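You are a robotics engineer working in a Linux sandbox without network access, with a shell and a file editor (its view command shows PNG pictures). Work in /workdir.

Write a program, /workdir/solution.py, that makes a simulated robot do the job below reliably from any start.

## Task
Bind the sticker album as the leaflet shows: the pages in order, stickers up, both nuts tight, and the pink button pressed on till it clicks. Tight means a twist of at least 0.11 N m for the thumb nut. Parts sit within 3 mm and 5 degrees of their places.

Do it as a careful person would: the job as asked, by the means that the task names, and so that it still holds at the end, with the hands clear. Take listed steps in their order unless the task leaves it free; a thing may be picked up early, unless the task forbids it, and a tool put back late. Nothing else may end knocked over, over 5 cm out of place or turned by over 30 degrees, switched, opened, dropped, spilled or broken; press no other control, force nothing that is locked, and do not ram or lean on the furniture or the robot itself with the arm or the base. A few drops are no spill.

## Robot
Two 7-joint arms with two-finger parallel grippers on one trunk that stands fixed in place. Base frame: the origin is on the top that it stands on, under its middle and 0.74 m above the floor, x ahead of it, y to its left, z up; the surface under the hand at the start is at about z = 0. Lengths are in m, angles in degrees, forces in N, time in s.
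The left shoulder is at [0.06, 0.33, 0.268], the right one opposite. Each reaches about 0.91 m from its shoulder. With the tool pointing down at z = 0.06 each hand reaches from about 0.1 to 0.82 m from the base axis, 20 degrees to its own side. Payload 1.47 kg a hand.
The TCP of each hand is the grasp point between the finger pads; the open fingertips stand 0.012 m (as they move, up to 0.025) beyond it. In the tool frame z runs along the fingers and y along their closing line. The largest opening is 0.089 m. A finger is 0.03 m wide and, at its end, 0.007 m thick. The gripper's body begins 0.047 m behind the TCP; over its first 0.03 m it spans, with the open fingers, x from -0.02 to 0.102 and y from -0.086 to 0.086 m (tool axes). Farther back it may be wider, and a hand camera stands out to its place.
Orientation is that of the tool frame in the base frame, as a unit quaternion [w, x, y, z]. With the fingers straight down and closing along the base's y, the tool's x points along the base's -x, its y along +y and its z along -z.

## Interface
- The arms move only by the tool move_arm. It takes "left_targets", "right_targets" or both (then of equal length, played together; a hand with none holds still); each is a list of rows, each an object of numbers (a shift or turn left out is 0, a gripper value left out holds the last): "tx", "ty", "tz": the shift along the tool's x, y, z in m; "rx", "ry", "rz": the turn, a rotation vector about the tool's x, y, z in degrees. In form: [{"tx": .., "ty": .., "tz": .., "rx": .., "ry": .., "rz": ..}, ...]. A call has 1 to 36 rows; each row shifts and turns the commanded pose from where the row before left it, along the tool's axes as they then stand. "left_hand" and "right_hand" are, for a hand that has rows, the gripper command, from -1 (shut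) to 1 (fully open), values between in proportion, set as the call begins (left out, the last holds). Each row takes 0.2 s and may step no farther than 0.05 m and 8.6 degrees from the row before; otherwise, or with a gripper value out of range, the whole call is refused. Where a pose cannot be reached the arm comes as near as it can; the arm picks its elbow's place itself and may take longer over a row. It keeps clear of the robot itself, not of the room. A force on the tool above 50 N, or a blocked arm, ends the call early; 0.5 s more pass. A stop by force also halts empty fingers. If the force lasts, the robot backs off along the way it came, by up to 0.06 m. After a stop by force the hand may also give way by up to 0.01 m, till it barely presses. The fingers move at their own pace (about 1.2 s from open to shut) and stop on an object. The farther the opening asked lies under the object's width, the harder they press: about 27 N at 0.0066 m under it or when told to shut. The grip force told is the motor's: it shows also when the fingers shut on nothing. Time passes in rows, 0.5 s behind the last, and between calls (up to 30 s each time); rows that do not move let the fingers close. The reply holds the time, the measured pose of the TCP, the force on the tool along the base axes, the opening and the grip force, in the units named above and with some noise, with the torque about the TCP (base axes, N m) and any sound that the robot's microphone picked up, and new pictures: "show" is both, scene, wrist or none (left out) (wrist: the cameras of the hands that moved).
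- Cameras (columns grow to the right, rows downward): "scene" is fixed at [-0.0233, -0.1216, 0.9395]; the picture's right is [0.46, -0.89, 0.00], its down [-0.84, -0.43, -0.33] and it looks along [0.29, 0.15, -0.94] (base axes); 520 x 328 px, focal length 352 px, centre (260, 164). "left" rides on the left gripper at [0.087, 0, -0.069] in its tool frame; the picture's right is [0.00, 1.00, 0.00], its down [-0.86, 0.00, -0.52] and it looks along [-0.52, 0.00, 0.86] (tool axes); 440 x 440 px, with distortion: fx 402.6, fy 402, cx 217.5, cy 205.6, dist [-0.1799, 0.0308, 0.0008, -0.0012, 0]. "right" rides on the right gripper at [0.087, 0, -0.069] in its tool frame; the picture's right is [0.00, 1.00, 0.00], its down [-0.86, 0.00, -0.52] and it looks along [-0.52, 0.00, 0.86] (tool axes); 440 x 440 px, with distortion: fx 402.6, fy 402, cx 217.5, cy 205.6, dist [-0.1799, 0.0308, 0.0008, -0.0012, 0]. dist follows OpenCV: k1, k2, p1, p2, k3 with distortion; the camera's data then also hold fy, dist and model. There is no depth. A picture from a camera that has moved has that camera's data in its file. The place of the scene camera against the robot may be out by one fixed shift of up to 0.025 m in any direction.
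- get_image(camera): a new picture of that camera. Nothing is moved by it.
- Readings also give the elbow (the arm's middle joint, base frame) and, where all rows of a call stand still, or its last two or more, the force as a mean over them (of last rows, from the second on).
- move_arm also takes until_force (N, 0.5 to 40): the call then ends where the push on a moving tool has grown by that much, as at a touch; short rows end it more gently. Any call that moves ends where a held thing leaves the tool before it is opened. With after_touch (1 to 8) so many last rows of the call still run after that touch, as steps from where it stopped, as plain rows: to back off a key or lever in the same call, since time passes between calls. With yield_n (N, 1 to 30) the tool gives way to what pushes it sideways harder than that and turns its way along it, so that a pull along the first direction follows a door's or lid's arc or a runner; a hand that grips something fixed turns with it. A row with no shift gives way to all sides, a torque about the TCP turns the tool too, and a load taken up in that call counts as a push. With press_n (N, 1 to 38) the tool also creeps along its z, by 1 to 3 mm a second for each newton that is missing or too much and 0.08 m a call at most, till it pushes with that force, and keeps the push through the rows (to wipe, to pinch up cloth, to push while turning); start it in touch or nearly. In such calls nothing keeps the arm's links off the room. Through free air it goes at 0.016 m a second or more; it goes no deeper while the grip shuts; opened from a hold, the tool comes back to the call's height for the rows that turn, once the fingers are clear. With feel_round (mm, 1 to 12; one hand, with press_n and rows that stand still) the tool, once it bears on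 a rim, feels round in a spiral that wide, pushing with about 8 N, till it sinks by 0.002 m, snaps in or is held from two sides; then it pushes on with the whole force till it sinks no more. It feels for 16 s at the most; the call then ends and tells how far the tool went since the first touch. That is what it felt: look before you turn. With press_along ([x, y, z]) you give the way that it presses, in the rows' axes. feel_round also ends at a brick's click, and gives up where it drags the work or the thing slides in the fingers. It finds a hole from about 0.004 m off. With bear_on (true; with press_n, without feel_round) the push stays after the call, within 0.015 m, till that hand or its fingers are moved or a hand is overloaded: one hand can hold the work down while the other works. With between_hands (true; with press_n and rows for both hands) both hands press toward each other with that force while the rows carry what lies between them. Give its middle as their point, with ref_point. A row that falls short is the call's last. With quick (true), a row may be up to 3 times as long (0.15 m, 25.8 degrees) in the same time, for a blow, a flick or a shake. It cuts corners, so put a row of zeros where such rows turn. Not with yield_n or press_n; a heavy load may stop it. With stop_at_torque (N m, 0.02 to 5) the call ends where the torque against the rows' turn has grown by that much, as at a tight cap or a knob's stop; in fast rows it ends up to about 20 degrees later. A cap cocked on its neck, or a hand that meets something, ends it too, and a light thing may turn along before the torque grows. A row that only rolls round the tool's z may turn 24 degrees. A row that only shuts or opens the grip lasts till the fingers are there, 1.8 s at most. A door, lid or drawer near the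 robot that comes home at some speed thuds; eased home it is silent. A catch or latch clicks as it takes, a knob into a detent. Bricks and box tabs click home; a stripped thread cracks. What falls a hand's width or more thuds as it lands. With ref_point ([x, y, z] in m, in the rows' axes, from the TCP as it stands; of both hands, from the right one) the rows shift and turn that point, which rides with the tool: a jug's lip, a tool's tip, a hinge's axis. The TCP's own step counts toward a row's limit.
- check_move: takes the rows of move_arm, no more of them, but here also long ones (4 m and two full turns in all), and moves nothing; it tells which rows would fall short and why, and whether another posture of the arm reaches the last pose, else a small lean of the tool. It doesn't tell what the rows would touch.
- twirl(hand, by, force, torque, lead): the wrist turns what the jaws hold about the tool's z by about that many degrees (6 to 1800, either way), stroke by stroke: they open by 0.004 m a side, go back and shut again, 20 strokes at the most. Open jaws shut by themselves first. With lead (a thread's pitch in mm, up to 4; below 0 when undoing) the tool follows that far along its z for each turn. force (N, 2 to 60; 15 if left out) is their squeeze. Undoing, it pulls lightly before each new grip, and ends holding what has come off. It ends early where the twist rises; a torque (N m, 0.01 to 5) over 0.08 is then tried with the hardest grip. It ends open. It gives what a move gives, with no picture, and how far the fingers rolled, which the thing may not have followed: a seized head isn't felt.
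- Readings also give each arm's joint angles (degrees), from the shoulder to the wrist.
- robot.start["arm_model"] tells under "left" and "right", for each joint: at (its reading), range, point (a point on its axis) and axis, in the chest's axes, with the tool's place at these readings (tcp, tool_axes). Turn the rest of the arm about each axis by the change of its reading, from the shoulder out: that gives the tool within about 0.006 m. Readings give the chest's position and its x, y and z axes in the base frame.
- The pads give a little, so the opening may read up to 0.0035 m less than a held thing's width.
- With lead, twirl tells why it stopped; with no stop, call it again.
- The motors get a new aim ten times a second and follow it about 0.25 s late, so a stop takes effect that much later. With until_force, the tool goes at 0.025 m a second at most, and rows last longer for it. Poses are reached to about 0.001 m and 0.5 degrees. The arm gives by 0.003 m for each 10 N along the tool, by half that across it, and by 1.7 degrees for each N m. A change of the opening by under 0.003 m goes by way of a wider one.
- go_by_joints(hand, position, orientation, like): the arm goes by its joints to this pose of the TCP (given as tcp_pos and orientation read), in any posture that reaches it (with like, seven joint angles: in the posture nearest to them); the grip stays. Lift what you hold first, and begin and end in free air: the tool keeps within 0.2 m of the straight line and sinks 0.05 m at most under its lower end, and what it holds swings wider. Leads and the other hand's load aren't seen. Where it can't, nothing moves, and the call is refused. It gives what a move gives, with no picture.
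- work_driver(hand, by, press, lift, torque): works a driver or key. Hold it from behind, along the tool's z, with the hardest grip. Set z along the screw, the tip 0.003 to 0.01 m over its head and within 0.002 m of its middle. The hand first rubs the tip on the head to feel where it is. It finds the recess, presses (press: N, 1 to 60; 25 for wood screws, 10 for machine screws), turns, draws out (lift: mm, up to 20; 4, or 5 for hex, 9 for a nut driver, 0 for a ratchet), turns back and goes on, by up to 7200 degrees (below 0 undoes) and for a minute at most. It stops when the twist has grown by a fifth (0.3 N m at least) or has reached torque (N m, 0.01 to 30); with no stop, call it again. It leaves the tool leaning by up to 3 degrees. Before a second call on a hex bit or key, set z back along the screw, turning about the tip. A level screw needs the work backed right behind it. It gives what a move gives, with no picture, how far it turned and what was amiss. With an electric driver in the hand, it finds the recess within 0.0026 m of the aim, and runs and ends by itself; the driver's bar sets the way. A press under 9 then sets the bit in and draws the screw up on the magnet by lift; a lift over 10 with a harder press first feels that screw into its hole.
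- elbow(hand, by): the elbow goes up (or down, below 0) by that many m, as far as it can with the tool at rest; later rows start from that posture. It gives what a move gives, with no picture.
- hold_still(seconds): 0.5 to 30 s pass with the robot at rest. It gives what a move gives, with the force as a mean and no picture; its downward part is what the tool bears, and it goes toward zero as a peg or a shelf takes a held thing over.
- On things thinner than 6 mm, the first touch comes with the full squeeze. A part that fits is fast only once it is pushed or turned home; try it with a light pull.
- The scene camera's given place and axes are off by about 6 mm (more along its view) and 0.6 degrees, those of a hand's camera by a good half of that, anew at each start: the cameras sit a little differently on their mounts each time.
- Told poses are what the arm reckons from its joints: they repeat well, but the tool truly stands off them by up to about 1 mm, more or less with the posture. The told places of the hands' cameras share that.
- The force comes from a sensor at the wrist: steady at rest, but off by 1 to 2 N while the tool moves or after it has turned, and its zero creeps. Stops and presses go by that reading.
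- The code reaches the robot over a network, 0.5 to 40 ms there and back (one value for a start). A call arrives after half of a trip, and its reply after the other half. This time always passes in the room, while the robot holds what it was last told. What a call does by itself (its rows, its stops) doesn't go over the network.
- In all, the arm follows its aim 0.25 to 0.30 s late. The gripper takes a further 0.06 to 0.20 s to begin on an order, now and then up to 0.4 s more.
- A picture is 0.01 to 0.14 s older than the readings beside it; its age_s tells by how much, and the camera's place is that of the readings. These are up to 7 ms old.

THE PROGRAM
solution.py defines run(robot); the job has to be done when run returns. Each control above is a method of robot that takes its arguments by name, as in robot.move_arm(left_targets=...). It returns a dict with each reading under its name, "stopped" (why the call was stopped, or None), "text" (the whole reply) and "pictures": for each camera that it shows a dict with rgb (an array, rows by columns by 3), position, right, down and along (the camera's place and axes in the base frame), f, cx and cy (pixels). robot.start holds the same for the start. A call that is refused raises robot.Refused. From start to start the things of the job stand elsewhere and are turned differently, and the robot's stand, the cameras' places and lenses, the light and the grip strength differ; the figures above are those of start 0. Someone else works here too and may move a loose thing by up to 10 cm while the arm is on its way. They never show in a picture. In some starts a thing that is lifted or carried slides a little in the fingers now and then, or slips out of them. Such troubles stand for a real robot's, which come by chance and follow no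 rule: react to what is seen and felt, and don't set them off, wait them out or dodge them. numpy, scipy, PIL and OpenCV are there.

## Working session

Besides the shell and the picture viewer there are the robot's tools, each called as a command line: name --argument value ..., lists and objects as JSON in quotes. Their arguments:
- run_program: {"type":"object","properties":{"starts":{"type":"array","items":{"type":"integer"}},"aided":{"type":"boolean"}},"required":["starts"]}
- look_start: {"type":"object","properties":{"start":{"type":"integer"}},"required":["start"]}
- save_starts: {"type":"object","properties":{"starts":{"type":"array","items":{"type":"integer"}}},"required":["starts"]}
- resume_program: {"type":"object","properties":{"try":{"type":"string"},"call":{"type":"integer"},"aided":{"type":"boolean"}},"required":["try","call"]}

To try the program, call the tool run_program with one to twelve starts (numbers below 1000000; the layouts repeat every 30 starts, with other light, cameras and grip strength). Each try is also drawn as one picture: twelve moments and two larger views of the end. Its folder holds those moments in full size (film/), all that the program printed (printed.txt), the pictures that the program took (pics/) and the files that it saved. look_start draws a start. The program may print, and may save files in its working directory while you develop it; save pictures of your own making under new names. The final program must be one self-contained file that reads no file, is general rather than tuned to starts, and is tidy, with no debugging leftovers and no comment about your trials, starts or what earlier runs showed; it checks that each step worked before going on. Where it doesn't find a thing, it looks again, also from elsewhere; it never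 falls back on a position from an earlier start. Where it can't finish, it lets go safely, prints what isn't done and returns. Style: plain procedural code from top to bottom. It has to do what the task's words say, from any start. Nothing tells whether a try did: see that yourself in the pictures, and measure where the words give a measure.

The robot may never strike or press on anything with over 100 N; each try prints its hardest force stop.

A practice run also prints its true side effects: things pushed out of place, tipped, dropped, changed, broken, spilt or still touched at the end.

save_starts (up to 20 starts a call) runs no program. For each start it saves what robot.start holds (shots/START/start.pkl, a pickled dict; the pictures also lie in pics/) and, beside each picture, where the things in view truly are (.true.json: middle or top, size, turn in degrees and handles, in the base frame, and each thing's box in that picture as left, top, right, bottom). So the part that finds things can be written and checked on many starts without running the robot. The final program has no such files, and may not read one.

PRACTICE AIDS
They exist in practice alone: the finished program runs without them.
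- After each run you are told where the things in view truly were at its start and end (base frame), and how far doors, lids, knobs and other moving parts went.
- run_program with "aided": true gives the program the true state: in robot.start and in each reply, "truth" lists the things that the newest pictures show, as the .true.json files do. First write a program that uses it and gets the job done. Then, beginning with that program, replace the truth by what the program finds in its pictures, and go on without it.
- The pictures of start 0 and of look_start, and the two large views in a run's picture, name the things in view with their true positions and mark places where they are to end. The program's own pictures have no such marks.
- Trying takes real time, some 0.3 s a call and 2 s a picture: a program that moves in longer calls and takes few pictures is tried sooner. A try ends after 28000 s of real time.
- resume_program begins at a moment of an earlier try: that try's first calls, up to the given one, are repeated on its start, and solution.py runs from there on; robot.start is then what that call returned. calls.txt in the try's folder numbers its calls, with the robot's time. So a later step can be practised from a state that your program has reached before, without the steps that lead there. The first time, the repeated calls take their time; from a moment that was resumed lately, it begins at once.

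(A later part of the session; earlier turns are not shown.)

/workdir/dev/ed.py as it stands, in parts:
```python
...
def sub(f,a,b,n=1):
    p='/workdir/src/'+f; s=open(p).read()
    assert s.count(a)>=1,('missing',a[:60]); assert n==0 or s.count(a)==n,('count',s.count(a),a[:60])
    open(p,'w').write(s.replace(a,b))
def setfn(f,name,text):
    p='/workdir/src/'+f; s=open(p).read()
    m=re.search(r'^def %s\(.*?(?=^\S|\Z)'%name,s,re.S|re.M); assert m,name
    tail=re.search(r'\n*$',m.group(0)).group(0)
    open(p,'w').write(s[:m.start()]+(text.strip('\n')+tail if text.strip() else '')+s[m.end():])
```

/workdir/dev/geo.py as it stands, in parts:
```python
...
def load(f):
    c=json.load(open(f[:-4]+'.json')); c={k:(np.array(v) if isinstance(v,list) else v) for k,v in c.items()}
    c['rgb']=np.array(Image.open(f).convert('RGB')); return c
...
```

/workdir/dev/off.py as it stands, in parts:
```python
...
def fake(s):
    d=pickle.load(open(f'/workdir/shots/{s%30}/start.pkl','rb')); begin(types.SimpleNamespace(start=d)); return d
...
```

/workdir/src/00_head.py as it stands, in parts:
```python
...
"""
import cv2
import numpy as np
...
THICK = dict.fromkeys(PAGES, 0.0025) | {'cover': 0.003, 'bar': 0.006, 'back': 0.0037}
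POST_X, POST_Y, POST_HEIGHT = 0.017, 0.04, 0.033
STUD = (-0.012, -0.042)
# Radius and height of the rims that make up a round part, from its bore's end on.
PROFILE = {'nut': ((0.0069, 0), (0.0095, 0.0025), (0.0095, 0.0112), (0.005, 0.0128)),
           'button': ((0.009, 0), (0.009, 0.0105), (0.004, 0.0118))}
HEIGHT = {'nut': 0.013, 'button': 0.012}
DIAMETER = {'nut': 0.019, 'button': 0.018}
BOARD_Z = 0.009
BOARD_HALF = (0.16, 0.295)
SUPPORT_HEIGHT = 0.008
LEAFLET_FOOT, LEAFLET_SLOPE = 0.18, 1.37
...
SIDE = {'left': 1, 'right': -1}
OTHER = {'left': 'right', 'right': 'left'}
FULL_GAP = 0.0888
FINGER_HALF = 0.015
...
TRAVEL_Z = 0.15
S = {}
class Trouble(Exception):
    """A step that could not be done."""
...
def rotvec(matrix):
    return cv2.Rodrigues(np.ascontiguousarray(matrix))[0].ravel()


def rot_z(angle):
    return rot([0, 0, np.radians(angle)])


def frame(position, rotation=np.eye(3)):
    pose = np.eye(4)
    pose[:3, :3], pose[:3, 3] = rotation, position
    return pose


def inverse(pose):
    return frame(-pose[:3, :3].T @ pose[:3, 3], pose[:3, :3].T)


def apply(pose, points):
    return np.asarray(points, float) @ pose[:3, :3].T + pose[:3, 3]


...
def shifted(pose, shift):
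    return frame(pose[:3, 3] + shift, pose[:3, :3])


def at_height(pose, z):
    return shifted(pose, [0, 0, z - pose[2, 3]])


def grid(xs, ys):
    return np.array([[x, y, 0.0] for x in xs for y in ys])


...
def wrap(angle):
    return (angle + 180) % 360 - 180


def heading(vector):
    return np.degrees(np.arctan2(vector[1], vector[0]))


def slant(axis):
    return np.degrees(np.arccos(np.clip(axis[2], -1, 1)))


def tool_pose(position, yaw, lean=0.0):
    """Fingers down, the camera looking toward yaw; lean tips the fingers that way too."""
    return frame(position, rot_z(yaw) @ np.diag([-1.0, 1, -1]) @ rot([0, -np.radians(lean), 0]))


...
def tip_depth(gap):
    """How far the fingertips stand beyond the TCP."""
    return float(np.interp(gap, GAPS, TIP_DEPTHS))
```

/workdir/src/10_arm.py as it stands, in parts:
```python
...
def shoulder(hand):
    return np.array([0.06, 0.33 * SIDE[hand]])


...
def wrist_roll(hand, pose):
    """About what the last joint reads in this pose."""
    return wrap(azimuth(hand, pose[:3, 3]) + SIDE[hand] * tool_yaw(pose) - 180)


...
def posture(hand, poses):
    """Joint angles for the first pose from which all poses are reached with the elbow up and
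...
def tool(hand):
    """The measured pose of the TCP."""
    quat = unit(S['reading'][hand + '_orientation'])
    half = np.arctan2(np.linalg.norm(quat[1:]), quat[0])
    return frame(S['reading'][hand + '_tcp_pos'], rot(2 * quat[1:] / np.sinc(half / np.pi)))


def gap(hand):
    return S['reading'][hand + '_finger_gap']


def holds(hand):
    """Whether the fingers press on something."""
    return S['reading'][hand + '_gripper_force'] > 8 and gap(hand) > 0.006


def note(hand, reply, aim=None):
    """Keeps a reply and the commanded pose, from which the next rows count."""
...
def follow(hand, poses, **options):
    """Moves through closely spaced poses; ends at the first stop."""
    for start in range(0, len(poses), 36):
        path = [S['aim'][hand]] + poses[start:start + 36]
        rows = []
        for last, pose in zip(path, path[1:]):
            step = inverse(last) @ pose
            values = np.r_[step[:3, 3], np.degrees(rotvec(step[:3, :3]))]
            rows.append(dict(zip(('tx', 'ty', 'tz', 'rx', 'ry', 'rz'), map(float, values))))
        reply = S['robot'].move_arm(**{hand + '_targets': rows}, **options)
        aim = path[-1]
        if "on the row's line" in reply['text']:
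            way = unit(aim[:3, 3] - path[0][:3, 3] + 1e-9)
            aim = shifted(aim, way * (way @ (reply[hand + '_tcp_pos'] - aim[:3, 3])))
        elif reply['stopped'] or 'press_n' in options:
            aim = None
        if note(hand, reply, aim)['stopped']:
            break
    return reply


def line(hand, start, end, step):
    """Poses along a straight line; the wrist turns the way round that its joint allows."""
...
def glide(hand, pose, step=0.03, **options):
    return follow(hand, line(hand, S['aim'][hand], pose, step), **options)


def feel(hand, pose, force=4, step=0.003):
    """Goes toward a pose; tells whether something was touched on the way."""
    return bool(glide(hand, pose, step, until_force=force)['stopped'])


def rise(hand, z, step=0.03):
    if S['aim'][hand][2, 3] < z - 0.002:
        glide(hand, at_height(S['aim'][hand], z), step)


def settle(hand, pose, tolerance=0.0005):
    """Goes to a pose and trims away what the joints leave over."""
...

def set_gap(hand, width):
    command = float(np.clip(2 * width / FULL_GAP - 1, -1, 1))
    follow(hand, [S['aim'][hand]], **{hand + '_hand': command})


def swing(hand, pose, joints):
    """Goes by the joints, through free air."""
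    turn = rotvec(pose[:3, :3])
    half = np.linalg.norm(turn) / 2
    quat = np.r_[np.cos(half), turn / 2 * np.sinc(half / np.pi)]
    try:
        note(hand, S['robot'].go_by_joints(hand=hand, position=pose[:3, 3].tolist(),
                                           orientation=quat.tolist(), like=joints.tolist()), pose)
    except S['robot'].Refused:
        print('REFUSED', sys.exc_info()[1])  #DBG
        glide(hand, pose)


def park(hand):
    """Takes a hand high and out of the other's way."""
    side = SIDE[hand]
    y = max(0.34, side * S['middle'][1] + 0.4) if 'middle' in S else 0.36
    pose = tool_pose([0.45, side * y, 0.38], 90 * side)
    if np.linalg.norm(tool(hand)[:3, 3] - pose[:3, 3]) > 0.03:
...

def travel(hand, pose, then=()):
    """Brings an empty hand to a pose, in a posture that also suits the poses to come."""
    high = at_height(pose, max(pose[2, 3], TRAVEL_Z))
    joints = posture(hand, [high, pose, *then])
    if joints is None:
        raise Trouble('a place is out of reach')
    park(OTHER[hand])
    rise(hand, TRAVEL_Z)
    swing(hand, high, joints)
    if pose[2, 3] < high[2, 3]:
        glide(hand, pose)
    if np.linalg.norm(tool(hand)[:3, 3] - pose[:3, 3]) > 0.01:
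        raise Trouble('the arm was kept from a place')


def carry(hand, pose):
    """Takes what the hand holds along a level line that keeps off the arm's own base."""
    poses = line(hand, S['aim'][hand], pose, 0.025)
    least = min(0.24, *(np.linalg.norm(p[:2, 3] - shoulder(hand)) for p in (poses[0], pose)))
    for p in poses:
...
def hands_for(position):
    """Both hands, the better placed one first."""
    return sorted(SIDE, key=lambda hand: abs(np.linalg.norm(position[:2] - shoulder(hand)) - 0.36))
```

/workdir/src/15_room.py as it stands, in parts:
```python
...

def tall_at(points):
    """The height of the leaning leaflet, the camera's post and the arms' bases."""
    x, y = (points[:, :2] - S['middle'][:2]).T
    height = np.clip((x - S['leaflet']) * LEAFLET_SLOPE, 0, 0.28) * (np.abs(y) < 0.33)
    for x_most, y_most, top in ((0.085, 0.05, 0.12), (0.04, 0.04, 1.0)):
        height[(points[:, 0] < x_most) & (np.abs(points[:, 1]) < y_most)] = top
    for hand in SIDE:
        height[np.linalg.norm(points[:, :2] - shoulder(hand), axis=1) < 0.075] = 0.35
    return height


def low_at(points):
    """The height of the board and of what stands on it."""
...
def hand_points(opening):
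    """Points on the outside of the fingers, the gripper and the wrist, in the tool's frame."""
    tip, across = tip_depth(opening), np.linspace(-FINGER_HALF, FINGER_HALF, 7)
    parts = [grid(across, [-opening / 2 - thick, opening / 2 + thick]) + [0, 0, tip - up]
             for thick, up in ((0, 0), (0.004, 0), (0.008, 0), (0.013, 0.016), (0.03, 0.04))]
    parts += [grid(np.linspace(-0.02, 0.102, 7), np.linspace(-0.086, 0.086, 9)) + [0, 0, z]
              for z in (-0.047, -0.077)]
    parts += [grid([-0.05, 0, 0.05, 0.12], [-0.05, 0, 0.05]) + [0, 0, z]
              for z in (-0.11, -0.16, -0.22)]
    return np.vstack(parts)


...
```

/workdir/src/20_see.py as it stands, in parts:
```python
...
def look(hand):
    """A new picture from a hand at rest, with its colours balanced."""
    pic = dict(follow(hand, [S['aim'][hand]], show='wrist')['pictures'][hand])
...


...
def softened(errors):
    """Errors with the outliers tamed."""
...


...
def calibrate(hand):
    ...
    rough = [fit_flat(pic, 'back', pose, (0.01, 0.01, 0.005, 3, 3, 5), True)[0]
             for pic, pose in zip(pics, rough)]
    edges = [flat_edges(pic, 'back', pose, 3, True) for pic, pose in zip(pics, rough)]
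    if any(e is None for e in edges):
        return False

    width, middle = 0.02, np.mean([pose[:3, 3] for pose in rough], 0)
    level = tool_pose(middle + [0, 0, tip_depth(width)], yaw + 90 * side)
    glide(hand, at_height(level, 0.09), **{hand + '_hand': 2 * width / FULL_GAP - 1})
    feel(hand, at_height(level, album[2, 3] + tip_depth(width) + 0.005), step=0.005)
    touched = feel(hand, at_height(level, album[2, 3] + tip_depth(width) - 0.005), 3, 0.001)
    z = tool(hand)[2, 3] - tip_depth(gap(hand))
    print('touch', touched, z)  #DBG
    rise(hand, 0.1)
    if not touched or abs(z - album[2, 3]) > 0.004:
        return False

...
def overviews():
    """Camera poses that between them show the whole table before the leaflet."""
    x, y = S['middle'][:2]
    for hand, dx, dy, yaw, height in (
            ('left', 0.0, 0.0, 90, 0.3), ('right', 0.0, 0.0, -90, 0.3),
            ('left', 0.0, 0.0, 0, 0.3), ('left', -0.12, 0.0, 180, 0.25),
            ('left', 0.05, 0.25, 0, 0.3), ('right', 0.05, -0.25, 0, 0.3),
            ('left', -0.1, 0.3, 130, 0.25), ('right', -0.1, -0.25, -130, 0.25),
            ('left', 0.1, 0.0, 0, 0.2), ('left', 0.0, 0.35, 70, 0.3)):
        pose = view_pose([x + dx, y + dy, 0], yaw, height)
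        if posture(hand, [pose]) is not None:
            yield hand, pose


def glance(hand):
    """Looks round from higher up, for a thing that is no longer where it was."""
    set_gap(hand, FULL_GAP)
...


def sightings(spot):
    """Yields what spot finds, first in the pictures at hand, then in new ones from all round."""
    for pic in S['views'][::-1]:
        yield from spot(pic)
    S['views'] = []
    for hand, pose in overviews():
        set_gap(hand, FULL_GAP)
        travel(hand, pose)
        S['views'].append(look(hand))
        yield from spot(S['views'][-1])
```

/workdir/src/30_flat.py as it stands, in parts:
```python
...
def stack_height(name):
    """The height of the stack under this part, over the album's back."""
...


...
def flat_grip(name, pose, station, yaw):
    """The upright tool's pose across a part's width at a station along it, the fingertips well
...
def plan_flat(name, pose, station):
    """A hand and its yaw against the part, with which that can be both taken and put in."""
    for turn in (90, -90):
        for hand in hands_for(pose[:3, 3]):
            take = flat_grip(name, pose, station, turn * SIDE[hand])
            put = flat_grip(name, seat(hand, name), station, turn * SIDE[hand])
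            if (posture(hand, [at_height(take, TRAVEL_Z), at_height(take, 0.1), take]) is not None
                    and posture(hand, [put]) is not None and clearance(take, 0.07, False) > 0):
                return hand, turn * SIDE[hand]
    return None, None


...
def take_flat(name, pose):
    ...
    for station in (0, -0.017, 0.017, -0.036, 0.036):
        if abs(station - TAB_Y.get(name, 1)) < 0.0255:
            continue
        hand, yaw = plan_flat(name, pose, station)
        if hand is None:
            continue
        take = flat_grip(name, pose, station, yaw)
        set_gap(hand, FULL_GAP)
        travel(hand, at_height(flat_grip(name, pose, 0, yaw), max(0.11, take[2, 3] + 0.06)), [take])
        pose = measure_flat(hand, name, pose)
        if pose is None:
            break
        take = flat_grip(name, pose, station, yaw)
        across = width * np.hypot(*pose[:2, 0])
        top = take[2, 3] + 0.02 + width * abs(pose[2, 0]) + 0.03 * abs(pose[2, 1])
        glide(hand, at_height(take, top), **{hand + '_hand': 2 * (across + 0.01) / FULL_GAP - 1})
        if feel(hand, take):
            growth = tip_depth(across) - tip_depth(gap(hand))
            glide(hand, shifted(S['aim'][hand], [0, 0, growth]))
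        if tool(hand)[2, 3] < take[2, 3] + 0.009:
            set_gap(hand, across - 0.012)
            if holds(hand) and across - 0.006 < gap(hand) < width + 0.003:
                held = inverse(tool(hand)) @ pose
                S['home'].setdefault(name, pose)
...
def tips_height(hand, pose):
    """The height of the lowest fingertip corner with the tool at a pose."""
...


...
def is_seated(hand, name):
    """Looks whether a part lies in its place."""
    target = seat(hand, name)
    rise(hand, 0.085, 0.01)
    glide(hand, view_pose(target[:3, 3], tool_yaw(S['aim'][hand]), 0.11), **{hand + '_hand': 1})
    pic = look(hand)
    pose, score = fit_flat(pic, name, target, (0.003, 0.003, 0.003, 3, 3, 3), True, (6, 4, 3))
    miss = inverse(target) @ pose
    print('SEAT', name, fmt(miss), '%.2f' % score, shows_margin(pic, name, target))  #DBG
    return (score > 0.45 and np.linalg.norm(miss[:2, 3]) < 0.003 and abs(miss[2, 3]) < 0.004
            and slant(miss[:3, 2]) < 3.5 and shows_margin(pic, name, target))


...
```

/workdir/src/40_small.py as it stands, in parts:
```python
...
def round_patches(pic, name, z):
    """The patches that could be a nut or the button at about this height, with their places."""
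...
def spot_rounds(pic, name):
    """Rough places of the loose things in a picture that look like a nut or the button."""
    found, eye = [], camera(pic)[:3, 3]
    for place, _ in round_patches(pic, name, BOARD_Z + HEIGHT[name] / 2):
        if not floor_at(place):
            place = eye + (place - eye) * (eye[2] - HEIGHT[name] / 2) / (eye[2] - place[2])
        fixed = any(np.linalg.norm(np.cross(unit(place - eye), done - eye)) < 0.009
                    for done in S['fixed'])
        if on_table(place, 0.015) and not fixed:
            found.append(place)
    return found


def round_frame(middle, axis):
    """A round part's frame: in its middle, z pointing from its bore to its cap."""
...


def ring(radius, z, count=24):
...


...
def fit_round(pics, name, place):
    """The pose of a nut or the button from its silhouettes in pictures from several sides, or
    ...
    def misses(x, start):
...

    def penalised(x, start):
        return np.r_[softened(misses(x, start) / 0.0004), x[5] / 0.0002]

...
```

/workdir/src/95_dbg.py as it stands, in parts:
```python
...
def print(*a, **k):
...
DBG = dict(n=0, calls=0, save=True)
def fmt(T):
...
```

```bash
cd /workdir && cat > /tmp/e.py <<'EOF'
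exec(open('/workdir/dev/ed.py').read())
sub('00_head.py','''PROFILE = {'nut': ((0.0069, 0), (0.0095, 0.0025), (0.0095, 0.0112), (0.005, 0.0128)),
           'button': ((0.009, 0), (0.009, 0.0105), (0.004, 0.0118))}''','''PROFILE = {'nut': ((0.0067, 0), (0.0093, 0.0039), (0.0094, 0.0118), (0.004, 0.0128)),
           'button': ((0.0083, 0), (0.0091, 0.0084), (0.0063, 0.0112), (0.002, 0.012))}''')
sub('00_head.py','STUD = (-0.012, -0.042)\n','STUD_X, STUD_Y, STUD_HEIGHT = -0.012, -0.042, 0.005\n')
sub('40_small.py','softened(misses(x, start) / 0.0004), x[5] / 0.0002]','softened(misses(x, start) / 0.00025), x[5] / 0.0001]')
setfn('15_room.py','tall_at','''
def tall_at(points):
    """The height of the leaning leaflet, the camera's post and the arms' bases."""
    x, y = (points[:, :2] - S['middle'][:2]).T
    height = np.clip((x - S['leaflet']) * LEAFLET_SLOPE, 0, 0.28) * (np.abs(y) < 0.33)
    for x_most, y_most, top in ((0.085, 0.05, 0.12), (0.045, 0.045, 1.0)):
        height[(points[:, 0] < x_most) & (np.abs(points[:, 1]) < y_most)] = top
    for hand in SIDE:
        distance = np.linalg.norm(points[:, :2] - shoulder(hand), axis=1)
        height[distance < np.interp(points[:, 2], [0.05, 0.2], [0.085, 0.12])] = 1.0
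    return height
''')
setfn('15_room.py','low_at','''
def low_at(points, margin):
    """The height of the board and of what stands on it, each thing widened by a margin."""
    height, z = floor_at(points, margin), S['middle'][2]
    boxes = [(pose, 0, y, 0.019, 0.006, BOARD_Z + SUPPORT_HEIGHT)
             for pose in S['home'].values() for y in (-0.025, 0.025)]
    album, cover = S['album']['left'], z + stack_height('bar')
    boxes += [(album, 0, 0, 0.035, 0.069, z + 0.002), (album, -0.003, 0, 0.031, 0.062, cover),
              (album, POST_X, 0, 0.01, 0.062, cover + THICK['bar']),
              (album, STUD_X, STUD_Y, 0.004, 0.004, cover + STUD_HEIGHT)]
    boxes += [(album, POST_X, y, 0.004, 0.004, z + POST_HEIGHT) for y in (-POST_Y, POST_Y)]
    boxes += [(frame(place), 0, 0, 0.011, 0.011, place[2] + 0.01)
              for place in S['others'] + S['fixed']]
    for pose, x, y, half_x, half_y, top in boxes:
        outside = np.abs(apply(inverse(pose), points)[:, :2] - [x, y]) - [half_x, half_y]
        height = np.maximum(height, top * np.all(outside < margin, axis=1))
    return height
''')
setfn('15_room.py','floor_at','''
def floor_at(points, margin=0.0):
    """The height of the board or, beside it, of the table."""
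    return BOARD_Z * np.all(np.abs(points[..., :2] - S['middle'][:2]) - margin < BOARD_HALF, axis=-1)
''')
sub('15_room.py','((0, 0), (0.004, 0),','((-0.004, 0), (0, 0), (0.004, 0),')
setfn('15_room.py','clearance','''
def clearance(pose, opening, margin=0.001):
    """How far the hand at a pose is above the things under it."""
    points = apply(pose, hand_points(opening))
    return (points[:, 2] - np.maximum(tall_at(points), low_at(points, margin))).min()


def has_room(pose, opening):
    """Whether the hand at a pose is clear of the tall things."""
    points = apply(pose, hand_points(opening))
    return np.all(np.maximum(points[:, 2], 0) >= tall_at(points))
''')
sub('30_flat.py',"clearance(take, 0.07, False) > 0","has_room(take, 0.07)")
sub('10_arm.py','''        elif reply['stopped'] or 'press_n' in options:
            aim = None
        if note(hand, reply, aim)['stopped']:
            break''','''        elif reply['stopped'] or 'press_n' in options or 'out of reach' in reply['text']:
            aim = None
        note(hand, reply, aim)
        if aim is not path[-1]:
            break''')
setfn('10_arm.py','swing','''
def swing(hand, pose, joints):
    """Goes by the joints, through free air; failing that, along a line."""
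    turn = rotvec(pose[:3, :3])
    half = np.linalg.norm(turn) / 2
    quat = np.r_[np.cos(half), turn / 2 * np.sinc(half / np.pi)]
    try:
        note(hand, S['robot'].go_by_joints(hand=hand, position=pose[:3, 3].tolist(),
                                           orientation=quat.tolist(), like=joints.tolist()), pose)
    except S['robot'].Refused:
        print('REFUSED', sys.exc_info()[1], fmt(pose))  #DBG
        glide(hand, pose, until_force=10)


def is_at(hand, pose):
    miss = inverse(tool(hand)) @ pose
    return np.linalg.norm(miss[:3, 3]) < 0.006 and np.linalg.norm(rotvec(miss[:3, :3])) < 0.05
''')
setfn('10_arm.py','travel','''
def travel(hand, pose, then=()):
    """Brings a hand to a pose from above, in a posture that also suits the poses to come. Tells
    whether it got there."""
    high = at_height(pose, max(pose[2, 3], TRAVEL_Z))
    joints = posture(hand, [high, pose, *then])
    if joints is None:
        return False
    park(OTHER[hand])
    rise(hand, TRAVEL_Z)
    swing(hand, high, joints)
    if pose[2, 3] < high[2, 3] and is_at(hand, high):
        glide(hand, pose)
    return is_at(hand, pose)


def reaches(hand, pose):
    return posture(hand, [at_height(pose, max(pose[2, 3], TRAVEL_Z)), pose]) is not None
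''')
sub('10_arm.py','''def set_gap(hand, width):
    command = float(np.clip(2 * width / FULL_GAP - 1, -1, 1))
    follow(hand, [S['aim'][hand]], **{hand + '_hand': command})
''','''def jaws(hand, width):
    """The option that sets the fingers to a width during a move."""
    return {hand + '_hand': float(np.clip(2 * width / FULL_GAP - 1, -1, 1))}


def set_gap(hand, width):
    if abs(gap(hand) - width) > 0.001:
        follow(hand, [S['aim'][hand]], **jaws(hand, width))
''')
sub('20_see.py',"**{hand + '_hand': 2 * width / FULL_GAP - 1}","**jaws(hand, width)")
sub('30_flat.py',"**{hand + '_hand': 2 * (across + 0.01) / FULL_GAP - 1}","**jaws(hand, across + 0.01)")
sub('30_flat.py',"**{hand + '_hand': 1}","**jaws(hand, FULL_GAP)")
sub('30_flat.py','''        travel(hand, at_height(flat_grip(name, pose, 0, yaw), max(0.11, take[2, 3] + 0.06)), [take])
''','''        hover = at_height(flat_grip(name, pose, 0, yaw), max(0.11, take[2, 3] + 0.06))
        if not (travel(hand, hover, [take]) or travel(hand, at_height(take, 0.11), [take])):
            continue
''')
sub('20_see.py','''        travel(hand, pose)
        S['views'].append(look(hand))
        yield from spot(S['views'][-1])''','''        if travel(hand, pose):
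            S['views'].append(look(hand))
            yield from spot(S['views'][-1])''')
sub('20_see.py',"        if posture(hand, [pose]) is not None:\n            yield hand, pose","        if has_room(pose, FULL_GAP) and reaches(hand, pose):\n            yield hand, pose")
EOF
python3 /tmp/e.py
cat >> src/40_small.py <<'EOF'


def close_views(hand, place):
    """Tool poses from which a place is seen from close by, round about."""
    toward = heading(shoulder(hand) - place[:2])
    for turn in (0, 45, -45, 90, -90, 135, -135):
        for back, up in ((0, 0.065), (0.05, 0.065), (0.1, 0.09)):
            pose = tool_pose(place + [0, 0, up], toward + turn) @ frame([back, 0, 0])
            if clearance(pose, FULL_GAP, 0.01) > 0.008 and reaches(hand, pose):
                yield pose
                break


def measure_round(name, place):
    """Looks at a round part from three sides. Gives the hand and the part's pose, or Nones."""
    for hand in hands_for(place):
        pics = []
        for pose in close_views(hand, place):
            set_gap(hand, FULL_GAP)
            if travel(hand, pose):
                pics.append(look(hand))
                if not any(np.linalg.norm(at - place) < 0.03
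                           for at, _ in round_patches(pics[0], name, place[2])):
                    return None, None
            if len(pics) >= 3:
                part = fit_round(pics, name, place)
                if part is not None or len(pics) > 3:
                    break
        else:
            part = fit_round(pics, name, place)
        if part is not None:
            S['others'] = [at for pic in pics for kind in HEIGHT for at in spot_rounds(pic, kind)
                           if np.linalg.norm(at[:2] - part[:2, 3]) > 0.015]
            return hand, part
    return None, None
EOF
cat > src/50_round.py <<'EOF'


# ---------------------------------------------------------------- handling nuts and button

def body_low(name, pose):
    """The height of a round part's lowest point."""
    rims = [ring(radius, z - HEIGHT[name] / 2) for radius, z in PROFILE[name]]
    return apply(pose, np.vstack(rims))[:, 2].min()


def round_grips(name, part):
    """The ways to grip a round part without meeting anything, as a cost, the tool's yaw and lean,
    the tool's pose and the part's width between the fingers."""
    axis, middle = part[:3, 2], part[:3, 3]
    for yaw in wrap(heading(axis) + np.arange(0, 360, 15)):
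        skew = abs(axis @ rot_z(yaw)[:, 1])
        if 0.27 < skew < 0.96:
            continue
        width = DIAMETER[name] if skew < 0.5 else HEIGHT[name]
        tip = tip_depth(width)
        for lean in (0, 15, -15, 25, -25, -40):
            for offset in (0, -0.004, 0.004, -0.009, 0.009):
                take = tool_pose(middle, yaw, lean) @ frame([-offset, 0, 0.008 - tip])
                take = shifted(take, [0, 0, max(0, 0.001 - clearance(take, width + 0.009))])
                x, _, z = apply(inverse(take), middle + np.outer([-0.004, 0, 0.004], axis)).T
                cover = np.clip(np.minimum(tip - z, FINGER_HALF - np.abs(x)), -0.002, 0.005).mean()
                if cover > 0.0015:
                    crowded = clearance(take, width + 0.009, 0.005) < 0
                    cost = (abs(lean) / 100 + 250 * (0.005 - cover) + 2 * min(skew, 1.1 - skew)
                            + 10 * abs(offset) + 0.3 * crowded)
                    yield cost, yaw, lean, take, width


def righting_cost(name, held, lean):
    """How much is left to do once a held part is let go on the board with the tool at this lean.
    Tilted by less than half a right angle it settles upright."""
    pose = tool_pose([0, 0, 0], 0, lean)
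    tips = apply(pose, grid([-FINGER_HALF, FINGER_HALF], [0]) + [0, 0, tip_depth(0.02)])[:, 2].min()
    fall = max(0, body_low(name, pose @ held) - tips)
    left = np.interp(slant((pose @ held)[:3, 2]), (0, 30, 45, 60, 75, 100, 118, 130, 180),
                     (0, 0.5, 2, 4.5, 4, 4, 6, 8, 8))
    return left + abs(lean) / 200 + 150 * fall + 5 * (fall > 0.006)


def free_place(hand, lean, near):
    """A tool pose of this lean over a free part of the board, or None."""
    spots = apply(frame([*S['middle'][:2], BOARD_Z]), grid(np.linspace(-0.1, 0.1, 5), [-0.13, 0.13]))
    for spot in sorted(spots, key=lambda spot: np.linalg.norm(spot - near)):
        if any(np.linalg.norm(spot - other) < 0.055 for other in S['others']):
            continue
        for turn in (0, 30, -30, 60, -60):
            pose = tool_pose(spot, heading(shoulder(hand) - spot[:2]) + turn, lean)
            pose = pose @ frame([0, 0, -tip_depth(0.02)])
            pose = shifted(pose, [0, 0, FINGER_HALF * abs(pose[2, 0])])
            if (clearance(pose, 0.04, 0.01) > -0.003
                    and posture(hand, [at_height(pose, 0.08), pose]) is not None):
                return pose
    return None


def round_plans(seer, name, part, pin):
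    """Yields ways to move a round part, the best first: hand, grip, width, and where it is to be
    laid down; None there means that it can go straight on its pin."""
    options = []
    for cost, yaw, lean, take, width in round_grips(name, part):
        held = inverse(take) @ part
        direct = slant(part[:3, 2]) < 1 and lean == 0 and abs(held[0, 3]) < 0.001
        for hand in SIDE:
            base = cost + 0.5 * (hand != seer) + abs(wrist_roll(hand, take)) / 500
            if direct:
                options.append((base - 5, hand, yaw, lean, None, take, width))
            options += [(base + righting_cost(name, held, put), hand, yaw, lean, put, take, width)
                        for put in (25, 15, 0, -15, -25, -40, -52, -65)]
    tried, places = set(), {}
    for cost, hand, yaw, lean, put, take, width in sorted(options, key=lambda option: option[0]):
        if (hand, put) not in places:
            places[hand, put] = (pin_pose(hand, name, pin) if put is None
                                 else free_place(hand, put, part[:3, 3]))
        if places[hand, put] is None or (hand, yaw, lean) in tried:
            continue
        tried.add((hand, yaw, lean))
        if reaches(hand, take):
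            print('PLAN', name, '%.2f' % cost, hand, 'yaw %.0f lean' % yaw, lean, 'put', put, 'held', (apply(inverse(take), part[:3, 3]) * 1000).round(1), 'left %.0f' % slant((places[hand, put] @ inverse(take) @ part)[:3, 2]))  #DBG
            yield hand, take, width, None if put is None else places[hand, put]


def pin_pose(hand, name, pin):
    """The upright tool's pose with the TCP on the tip of a post or the stud."""
    yaw = 90 * SIDE[hand] if name == 'nut' else 180
    pose = S['album'][hand] @ tool_pose(pin, yaw)
    return pose if reaches(hand, pose) else None


def grip_round(hand, part, take, width):
    """Picks a round part up from the hovering pose. Gives its pose in the hand, or None."""
    settle(hand, shifted(take, [0, 0, 0.018]))
    if feel(hand, take, 3, 0.002):
        glide(hand, shifted(S['aim'][hand], [0, 0, 0.0007]))
    if tool(hand)[2, 3] < take[2, 3] + 0.004:
        set_gap(hand, width - 0.01)
        if holds(hand) and abs(gap(hand) - width + 0.001) < 0.0035:
            held = inverse(tool(hand)) @ part
            axis = held[:3, 2] * ([1, 0, 1] if abs(held[1, 2]) < 0.5 else [0, 1, 0])
            rise(hand, tool(hand)[2, 3] + 0.012, 0.004)
            return round_frame(held[:3, 3] * [1, 0, 1], axis)
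        set_gap(hand, width + 0.009)
    rise(hand, 0.09)
    return None


def carry_low(hand, pose):
    """Takes a round part to a pose, no higher than the things on the way ask for."""
    start = S['aim'][hand]
    way = (pose[:3, 3] - start[:3, 3]) * [1, 1, 0]
    out = shifted(start, way * min(0.4, 0.05 / max(np.linalg.norm(way), 0.01)))
    poses = [start] + line(hand, start, out, 0.02) + line(hand, out, pose, 0.02)
    needs = [p[2, 3] + np.clip(0.012 - clearance(p, 0.02, 0.012), 0, 0.06) for p in poses]
    heights = [max(need - 0.01 * max(0, abs(i - j) - 1) for j, need in enumerate(needs))
               for i in range(len(poses))]
    rise(hand, heights[0], 0.01)
    if holds(hand):
        follow(hand, [at_height(p, z) for p, z in zip(poses[1:], heights[1:])])
    end = at_height(pose, heights[-1])
    return holds(hand) and (is_at(hand, end) or travel(hand, end)) and holds(hand)


def lay_down(hand):
    """Lowers what the hand holds till it touches, and lets go."""
    if holds(hand):
        now = S['aim'][hand]
        feel(hand, shifted(now, [0, 0, -0.005 - max(0, tips_height(hand, now))]), 3, 0.002)
        set_gap(hand, gap(hand) + 0.012)
    rise(hand, tool(hand)[2, 3] + 0.03, 0.006)


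def fetch_round(name, pin):
    """Brings a nut or the button upright over its pin. One that is tipped over, or lies where no
    upright grip fits, is first laid on a free part of the board. Gives the hand and the part's
    pose in it."""
    last = []
    for _ in range(12):
        seer = None
        for place in chain(last, sightings(lambda pic: spot_rounds(pic, name))):
            seer, part = measure_round(name, place)
            if seer:
                break
        if seer is None:
            break
        if min(slant(part[:3, 2]), slant(-part[:3, 2])) < 14:
            part = round_frame(part[:3, 3], part[:3, 2] * [0, 0, 1])
        S['leaflet'] = max(S['leaflet'], part[0, 3] - S['middle'][0] + 0.008)
        last = [part[:3, 3]]
        for hand, take, width, put in round_plans(seer, name, part, pin):
            shift = S['album'][hand][:3, 3] - S['album'][seer][:3, 3]
            set_gap(hand, width + 0.009)
            if travel(hand, shifted(take, shift + [0, 0, 0.045]), [take]):
                break
        else:
            break
        held = grip_round(hand, shifted(part, shift), shifted(take, shift), width)
        if held is None:
            continue
        if put is None:
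            if carry_low(hand, shifted(pin_pose(hand, name, pin), [0, 0, 0.04])):
                return hand, held
        elif carry_low(hand, put):
            last = [apply(put, held[:3, 3]) * [1, 1, 0] + [0, 0, BOARD_Z + 0.007]]
        lay_down(hand)
        glance(hand)
    raise Trouble(f'a {name} could not be picked up')
EOF
sed -i 's/^import cv2$/from itertools import chain\n\nimport cv2/' src/00_head.py
python3 dev/r1.py
cat > dev/t3.py <<'EOF'
exec(open('/workdir/dev/off.py').read())
import time
for s in map(int,sys.argv[1:]) if sys.argv[1:] else range(30):
    fake(s); T={}
    for c in ['scene','left','right']:
        for x in json.load(open(f'shots/{s}/pics/000_{c}.true.json'))['things']: T[(x['name'],tuple(x['centre']))]=x
    t=list(T.values()); b=np.array([x for x in t if 'board' in x['name']][0]['centre'])
    S['middle']=np.r_[b[:2],0.0127]; S['album']=dict.fromkeys(SIDE,frame(S['middle']))
    S['home']={i:frame(S['middle']+[x,y,0]) for i,(x,y) in enumerate([(x,y) for x in (-.097,.003,.103) for y in (-.225,.225)]+[(.11,0),(-.115,0)])}
    R=[x for x in t if 'nut' in x['name'] or 'button' in x['name']]
    for x in R:
        name='nut' if 'nut' in x['name'] else 'button'; p=np.array(x['centre']); 
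        if not x['tilt']: p[2]=floor_at(p)+HEIGHT[name]/2
        S['others']=[np.array(y['centre']) for y in R if y is not x]
        h={6:0,9:0,14:135,20:180,23:16,25:4,27:0}.get(s,0)
        part=round_frame(p,rot_z(h)@[np.sin(np.radians(x['tilt'])),0,np.cos(np.radians(x['tilt']))])
        S['leaflet']=max(0.18,p[0]-b[0]+0.008); t0=time.time()
        nv={hd:len(list(close_views(hd,p))) for hd in hands_for(p)}
        pin=[POST_X,POST_Y,POST_HEIGHT] if name=='nut' else [STUD_X,STUD_Y,0.023]
        import io,contextlib; o=io.StringIO()
        with contextlib.redirect_stdout(o): r=next(round_plans(hands_for(p)[0],name,part,pin),None)
        if r is None or r[3] is not None or max(nv.values())<3: print(s,(p*1000).round(),x['tilt'],list(nv.values()),o.getvalue().strip(),'%.1fs'%(time.time()-t0))
EOF
time python3 dev/t3.py
```

```text
010_start8 ROUND nut [46, 47, 48] [565.7 273.2   8.3] tilt 179 to -102 err 0.13 cost 7.8 next (np.float64(21.0), 50) [1.0, 1.0, 1.0]
010_start8 ROUND nut [49, 50, 51] [428.3 208.5  16.8] tilt 2 to 125 err 0.13 cost 2.4 next (np.float64(18.9), 57) [1.0, 1.0, 1.0]
010_start8 ROUND button [52, 53, 54] [348.2  -4.6  15.1] tilt 2 to 115 err 0.08 cost -1.7 next (np.float64(21.1), 54) [1.0, 1.0, 1.0]
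012_start6 ROUND nut [52, 53, 54] [407.  -38.3  16. ] tilt 1 to -159 err 0.08 cost -5.7 next (np.float64(9.4), 51) [1.0, 1.0, 1.0]
012_start6 ROUND button [55, 56, 57] [490.3 -35.9   9.8] tilt 43 to 2 err 0.10 cost 8.3 next (np.float64(30.0), 138) [0.2, 0.7, 0.7]
012_start14 ROUND nut [57, 58, 59] [499.6  10.6  16.7] tilt 0 to 117 err 0.05 cost -8.7 next (np.float64(11.6), 49) [1.0, 1.0, 1.0]
012_start14 ROUND button [60, 61, 62] [422.  206.8  16.3] tilt 3 to 100 err 0.12 cost -0.6 next (np.float64(14.0), 52) [1.0, 1.0, 1.0]
012_start23 ROUND nut [52, 53, 54] [343.4 -64.7  15.1] tilt 1 to -114 err 0.07 cost -6.1 next (np.float64(18.8), 179) [1.0, 1.0, 0.9]
012_start23 ROUND button [55, 56] [ 177.5 -166.7    9.1] tilt 95 to -163 err 0.16 cost 8.7 next (np.float64(9.5), 87) [0.7, 0.4]
012_start25 ROUND nut [52, 53, 54] [285.2 193.9  15.8] tilt 1 to -86 err 0.08 cost -5.4 next (np.float64(10.9), 54) [1.0, 1.0, 1.0]
012_start25 012_start25 ROUND button [56, 57, 58] [199.  160.    6.5] tilt 4 to -68 err 0.13 cost 4.8 next (np.float64(20.6), 46) [1.0, 1.0, 1.0]
0.22156476974487305
2 [196. 232.   6.] 0 [5, 3] PLAN nut 0.70 left yaw 150 lean 15 put 15 held [ 9.9  0.  20.6] left 0 0.9s
5 [ 198. -138.    6.] 0 [5, 5] PLAN button 0.51 right yaw -180 lean 0 put 0 held [ 9.  0. 20.] left 0 0.8s
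6 [148. 227.   6.] 0 [2, 3] PLAN nut 1.06 right yaw 165 lean 25 put 25 held [10.7  0.  20.9] left 0 0.7s
6 [490. -36.  10.] 40 [3, 4] PLAN button 1.36 right yaw 180 lean -25 put -65 held [-11.4   0.   22.4] left 0 0.3s
8 [565. 274.   7.] 180 [3, 0] PLAN nut 7.12 left yaw -180 lean -40 put 25 held [-8.4  0.  22.6] left 115 1.5s
9 [568. 107.   9.] 90 [3, 3] PLAN button 3.95 left yaw -0 lean -15 put 25 held [-4.8  0.  20.4] left 50 0.5s
14 [211. 412.   9.] 63 [5, 1] PLAN nut 4.79 left yaw 135 lean 25 put 0 held [ 9.6  0.  18.7] left 88 0.7s
15 [ 90. 223.   6.] 0 [1, 2] PLAN nut 1.20 right yaw 105 lean 25 put 25 held [10.7  0.  20.9] left 0 0.7s
17 [ 77. 118.   6.] 0 [1, 2] PLAN nut -4.62 right yaw -150 lean 0 put None held [ 0.   0.  19.5] left 0 0.7s
20 [204. 101.  10.] 42 [7, 7] PLAN button 1.20 left yaw -180 lean 0 put 15 held [ 9.   0.  17.3] left 27 0.3s
23 [228. 390.   6.] 0 [5, 1] PLAN nut 0.70 left yaw -165 lean 15 put 15 held [ 9.9  0.  20.6] left 0 1.5s
23 [ 180. -165.    9.] 90 [4, 5] PLAN button 1.56 left yaw -164 lean 0 put -65 held [-9.   0.  17.3] left 25 0.7s
25 [553. 166.  10.] 151 [3, 3] PLAN nut 6.48 left yaw 4 lean -15 put 25 held [-5.1  0.  21.4] left 111 0.4s
25 [198. 160.   6.] 0 [5, 4] PLAN button 0.50 left yaw -180 lean 0 put 0 held [ 9.  0. 20.] left 0 0.8s
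27 [ 490. -309.   10.] 43 [4, 1] PLAN button 1.37 right yaw 180 lean -25 put -65 held [-11.4   0.   22.4] left 3 0.9s
28 [335. -24.  16.] 0 [7, 7] PLAN nut 0.44 right yaw -90 lean 0 put 0 held [ 9.   0.  19.5] left 0 0.8s
29 [187. 133.   7.] 180 [4, 5] PLAN nut 5.81 right yaw -180 lean 15 put -65 held [-2.4 -0.  23.4] left 100 1.3s
real	1m55.984s
user	1m56.039s
sys	0m0.087s
```

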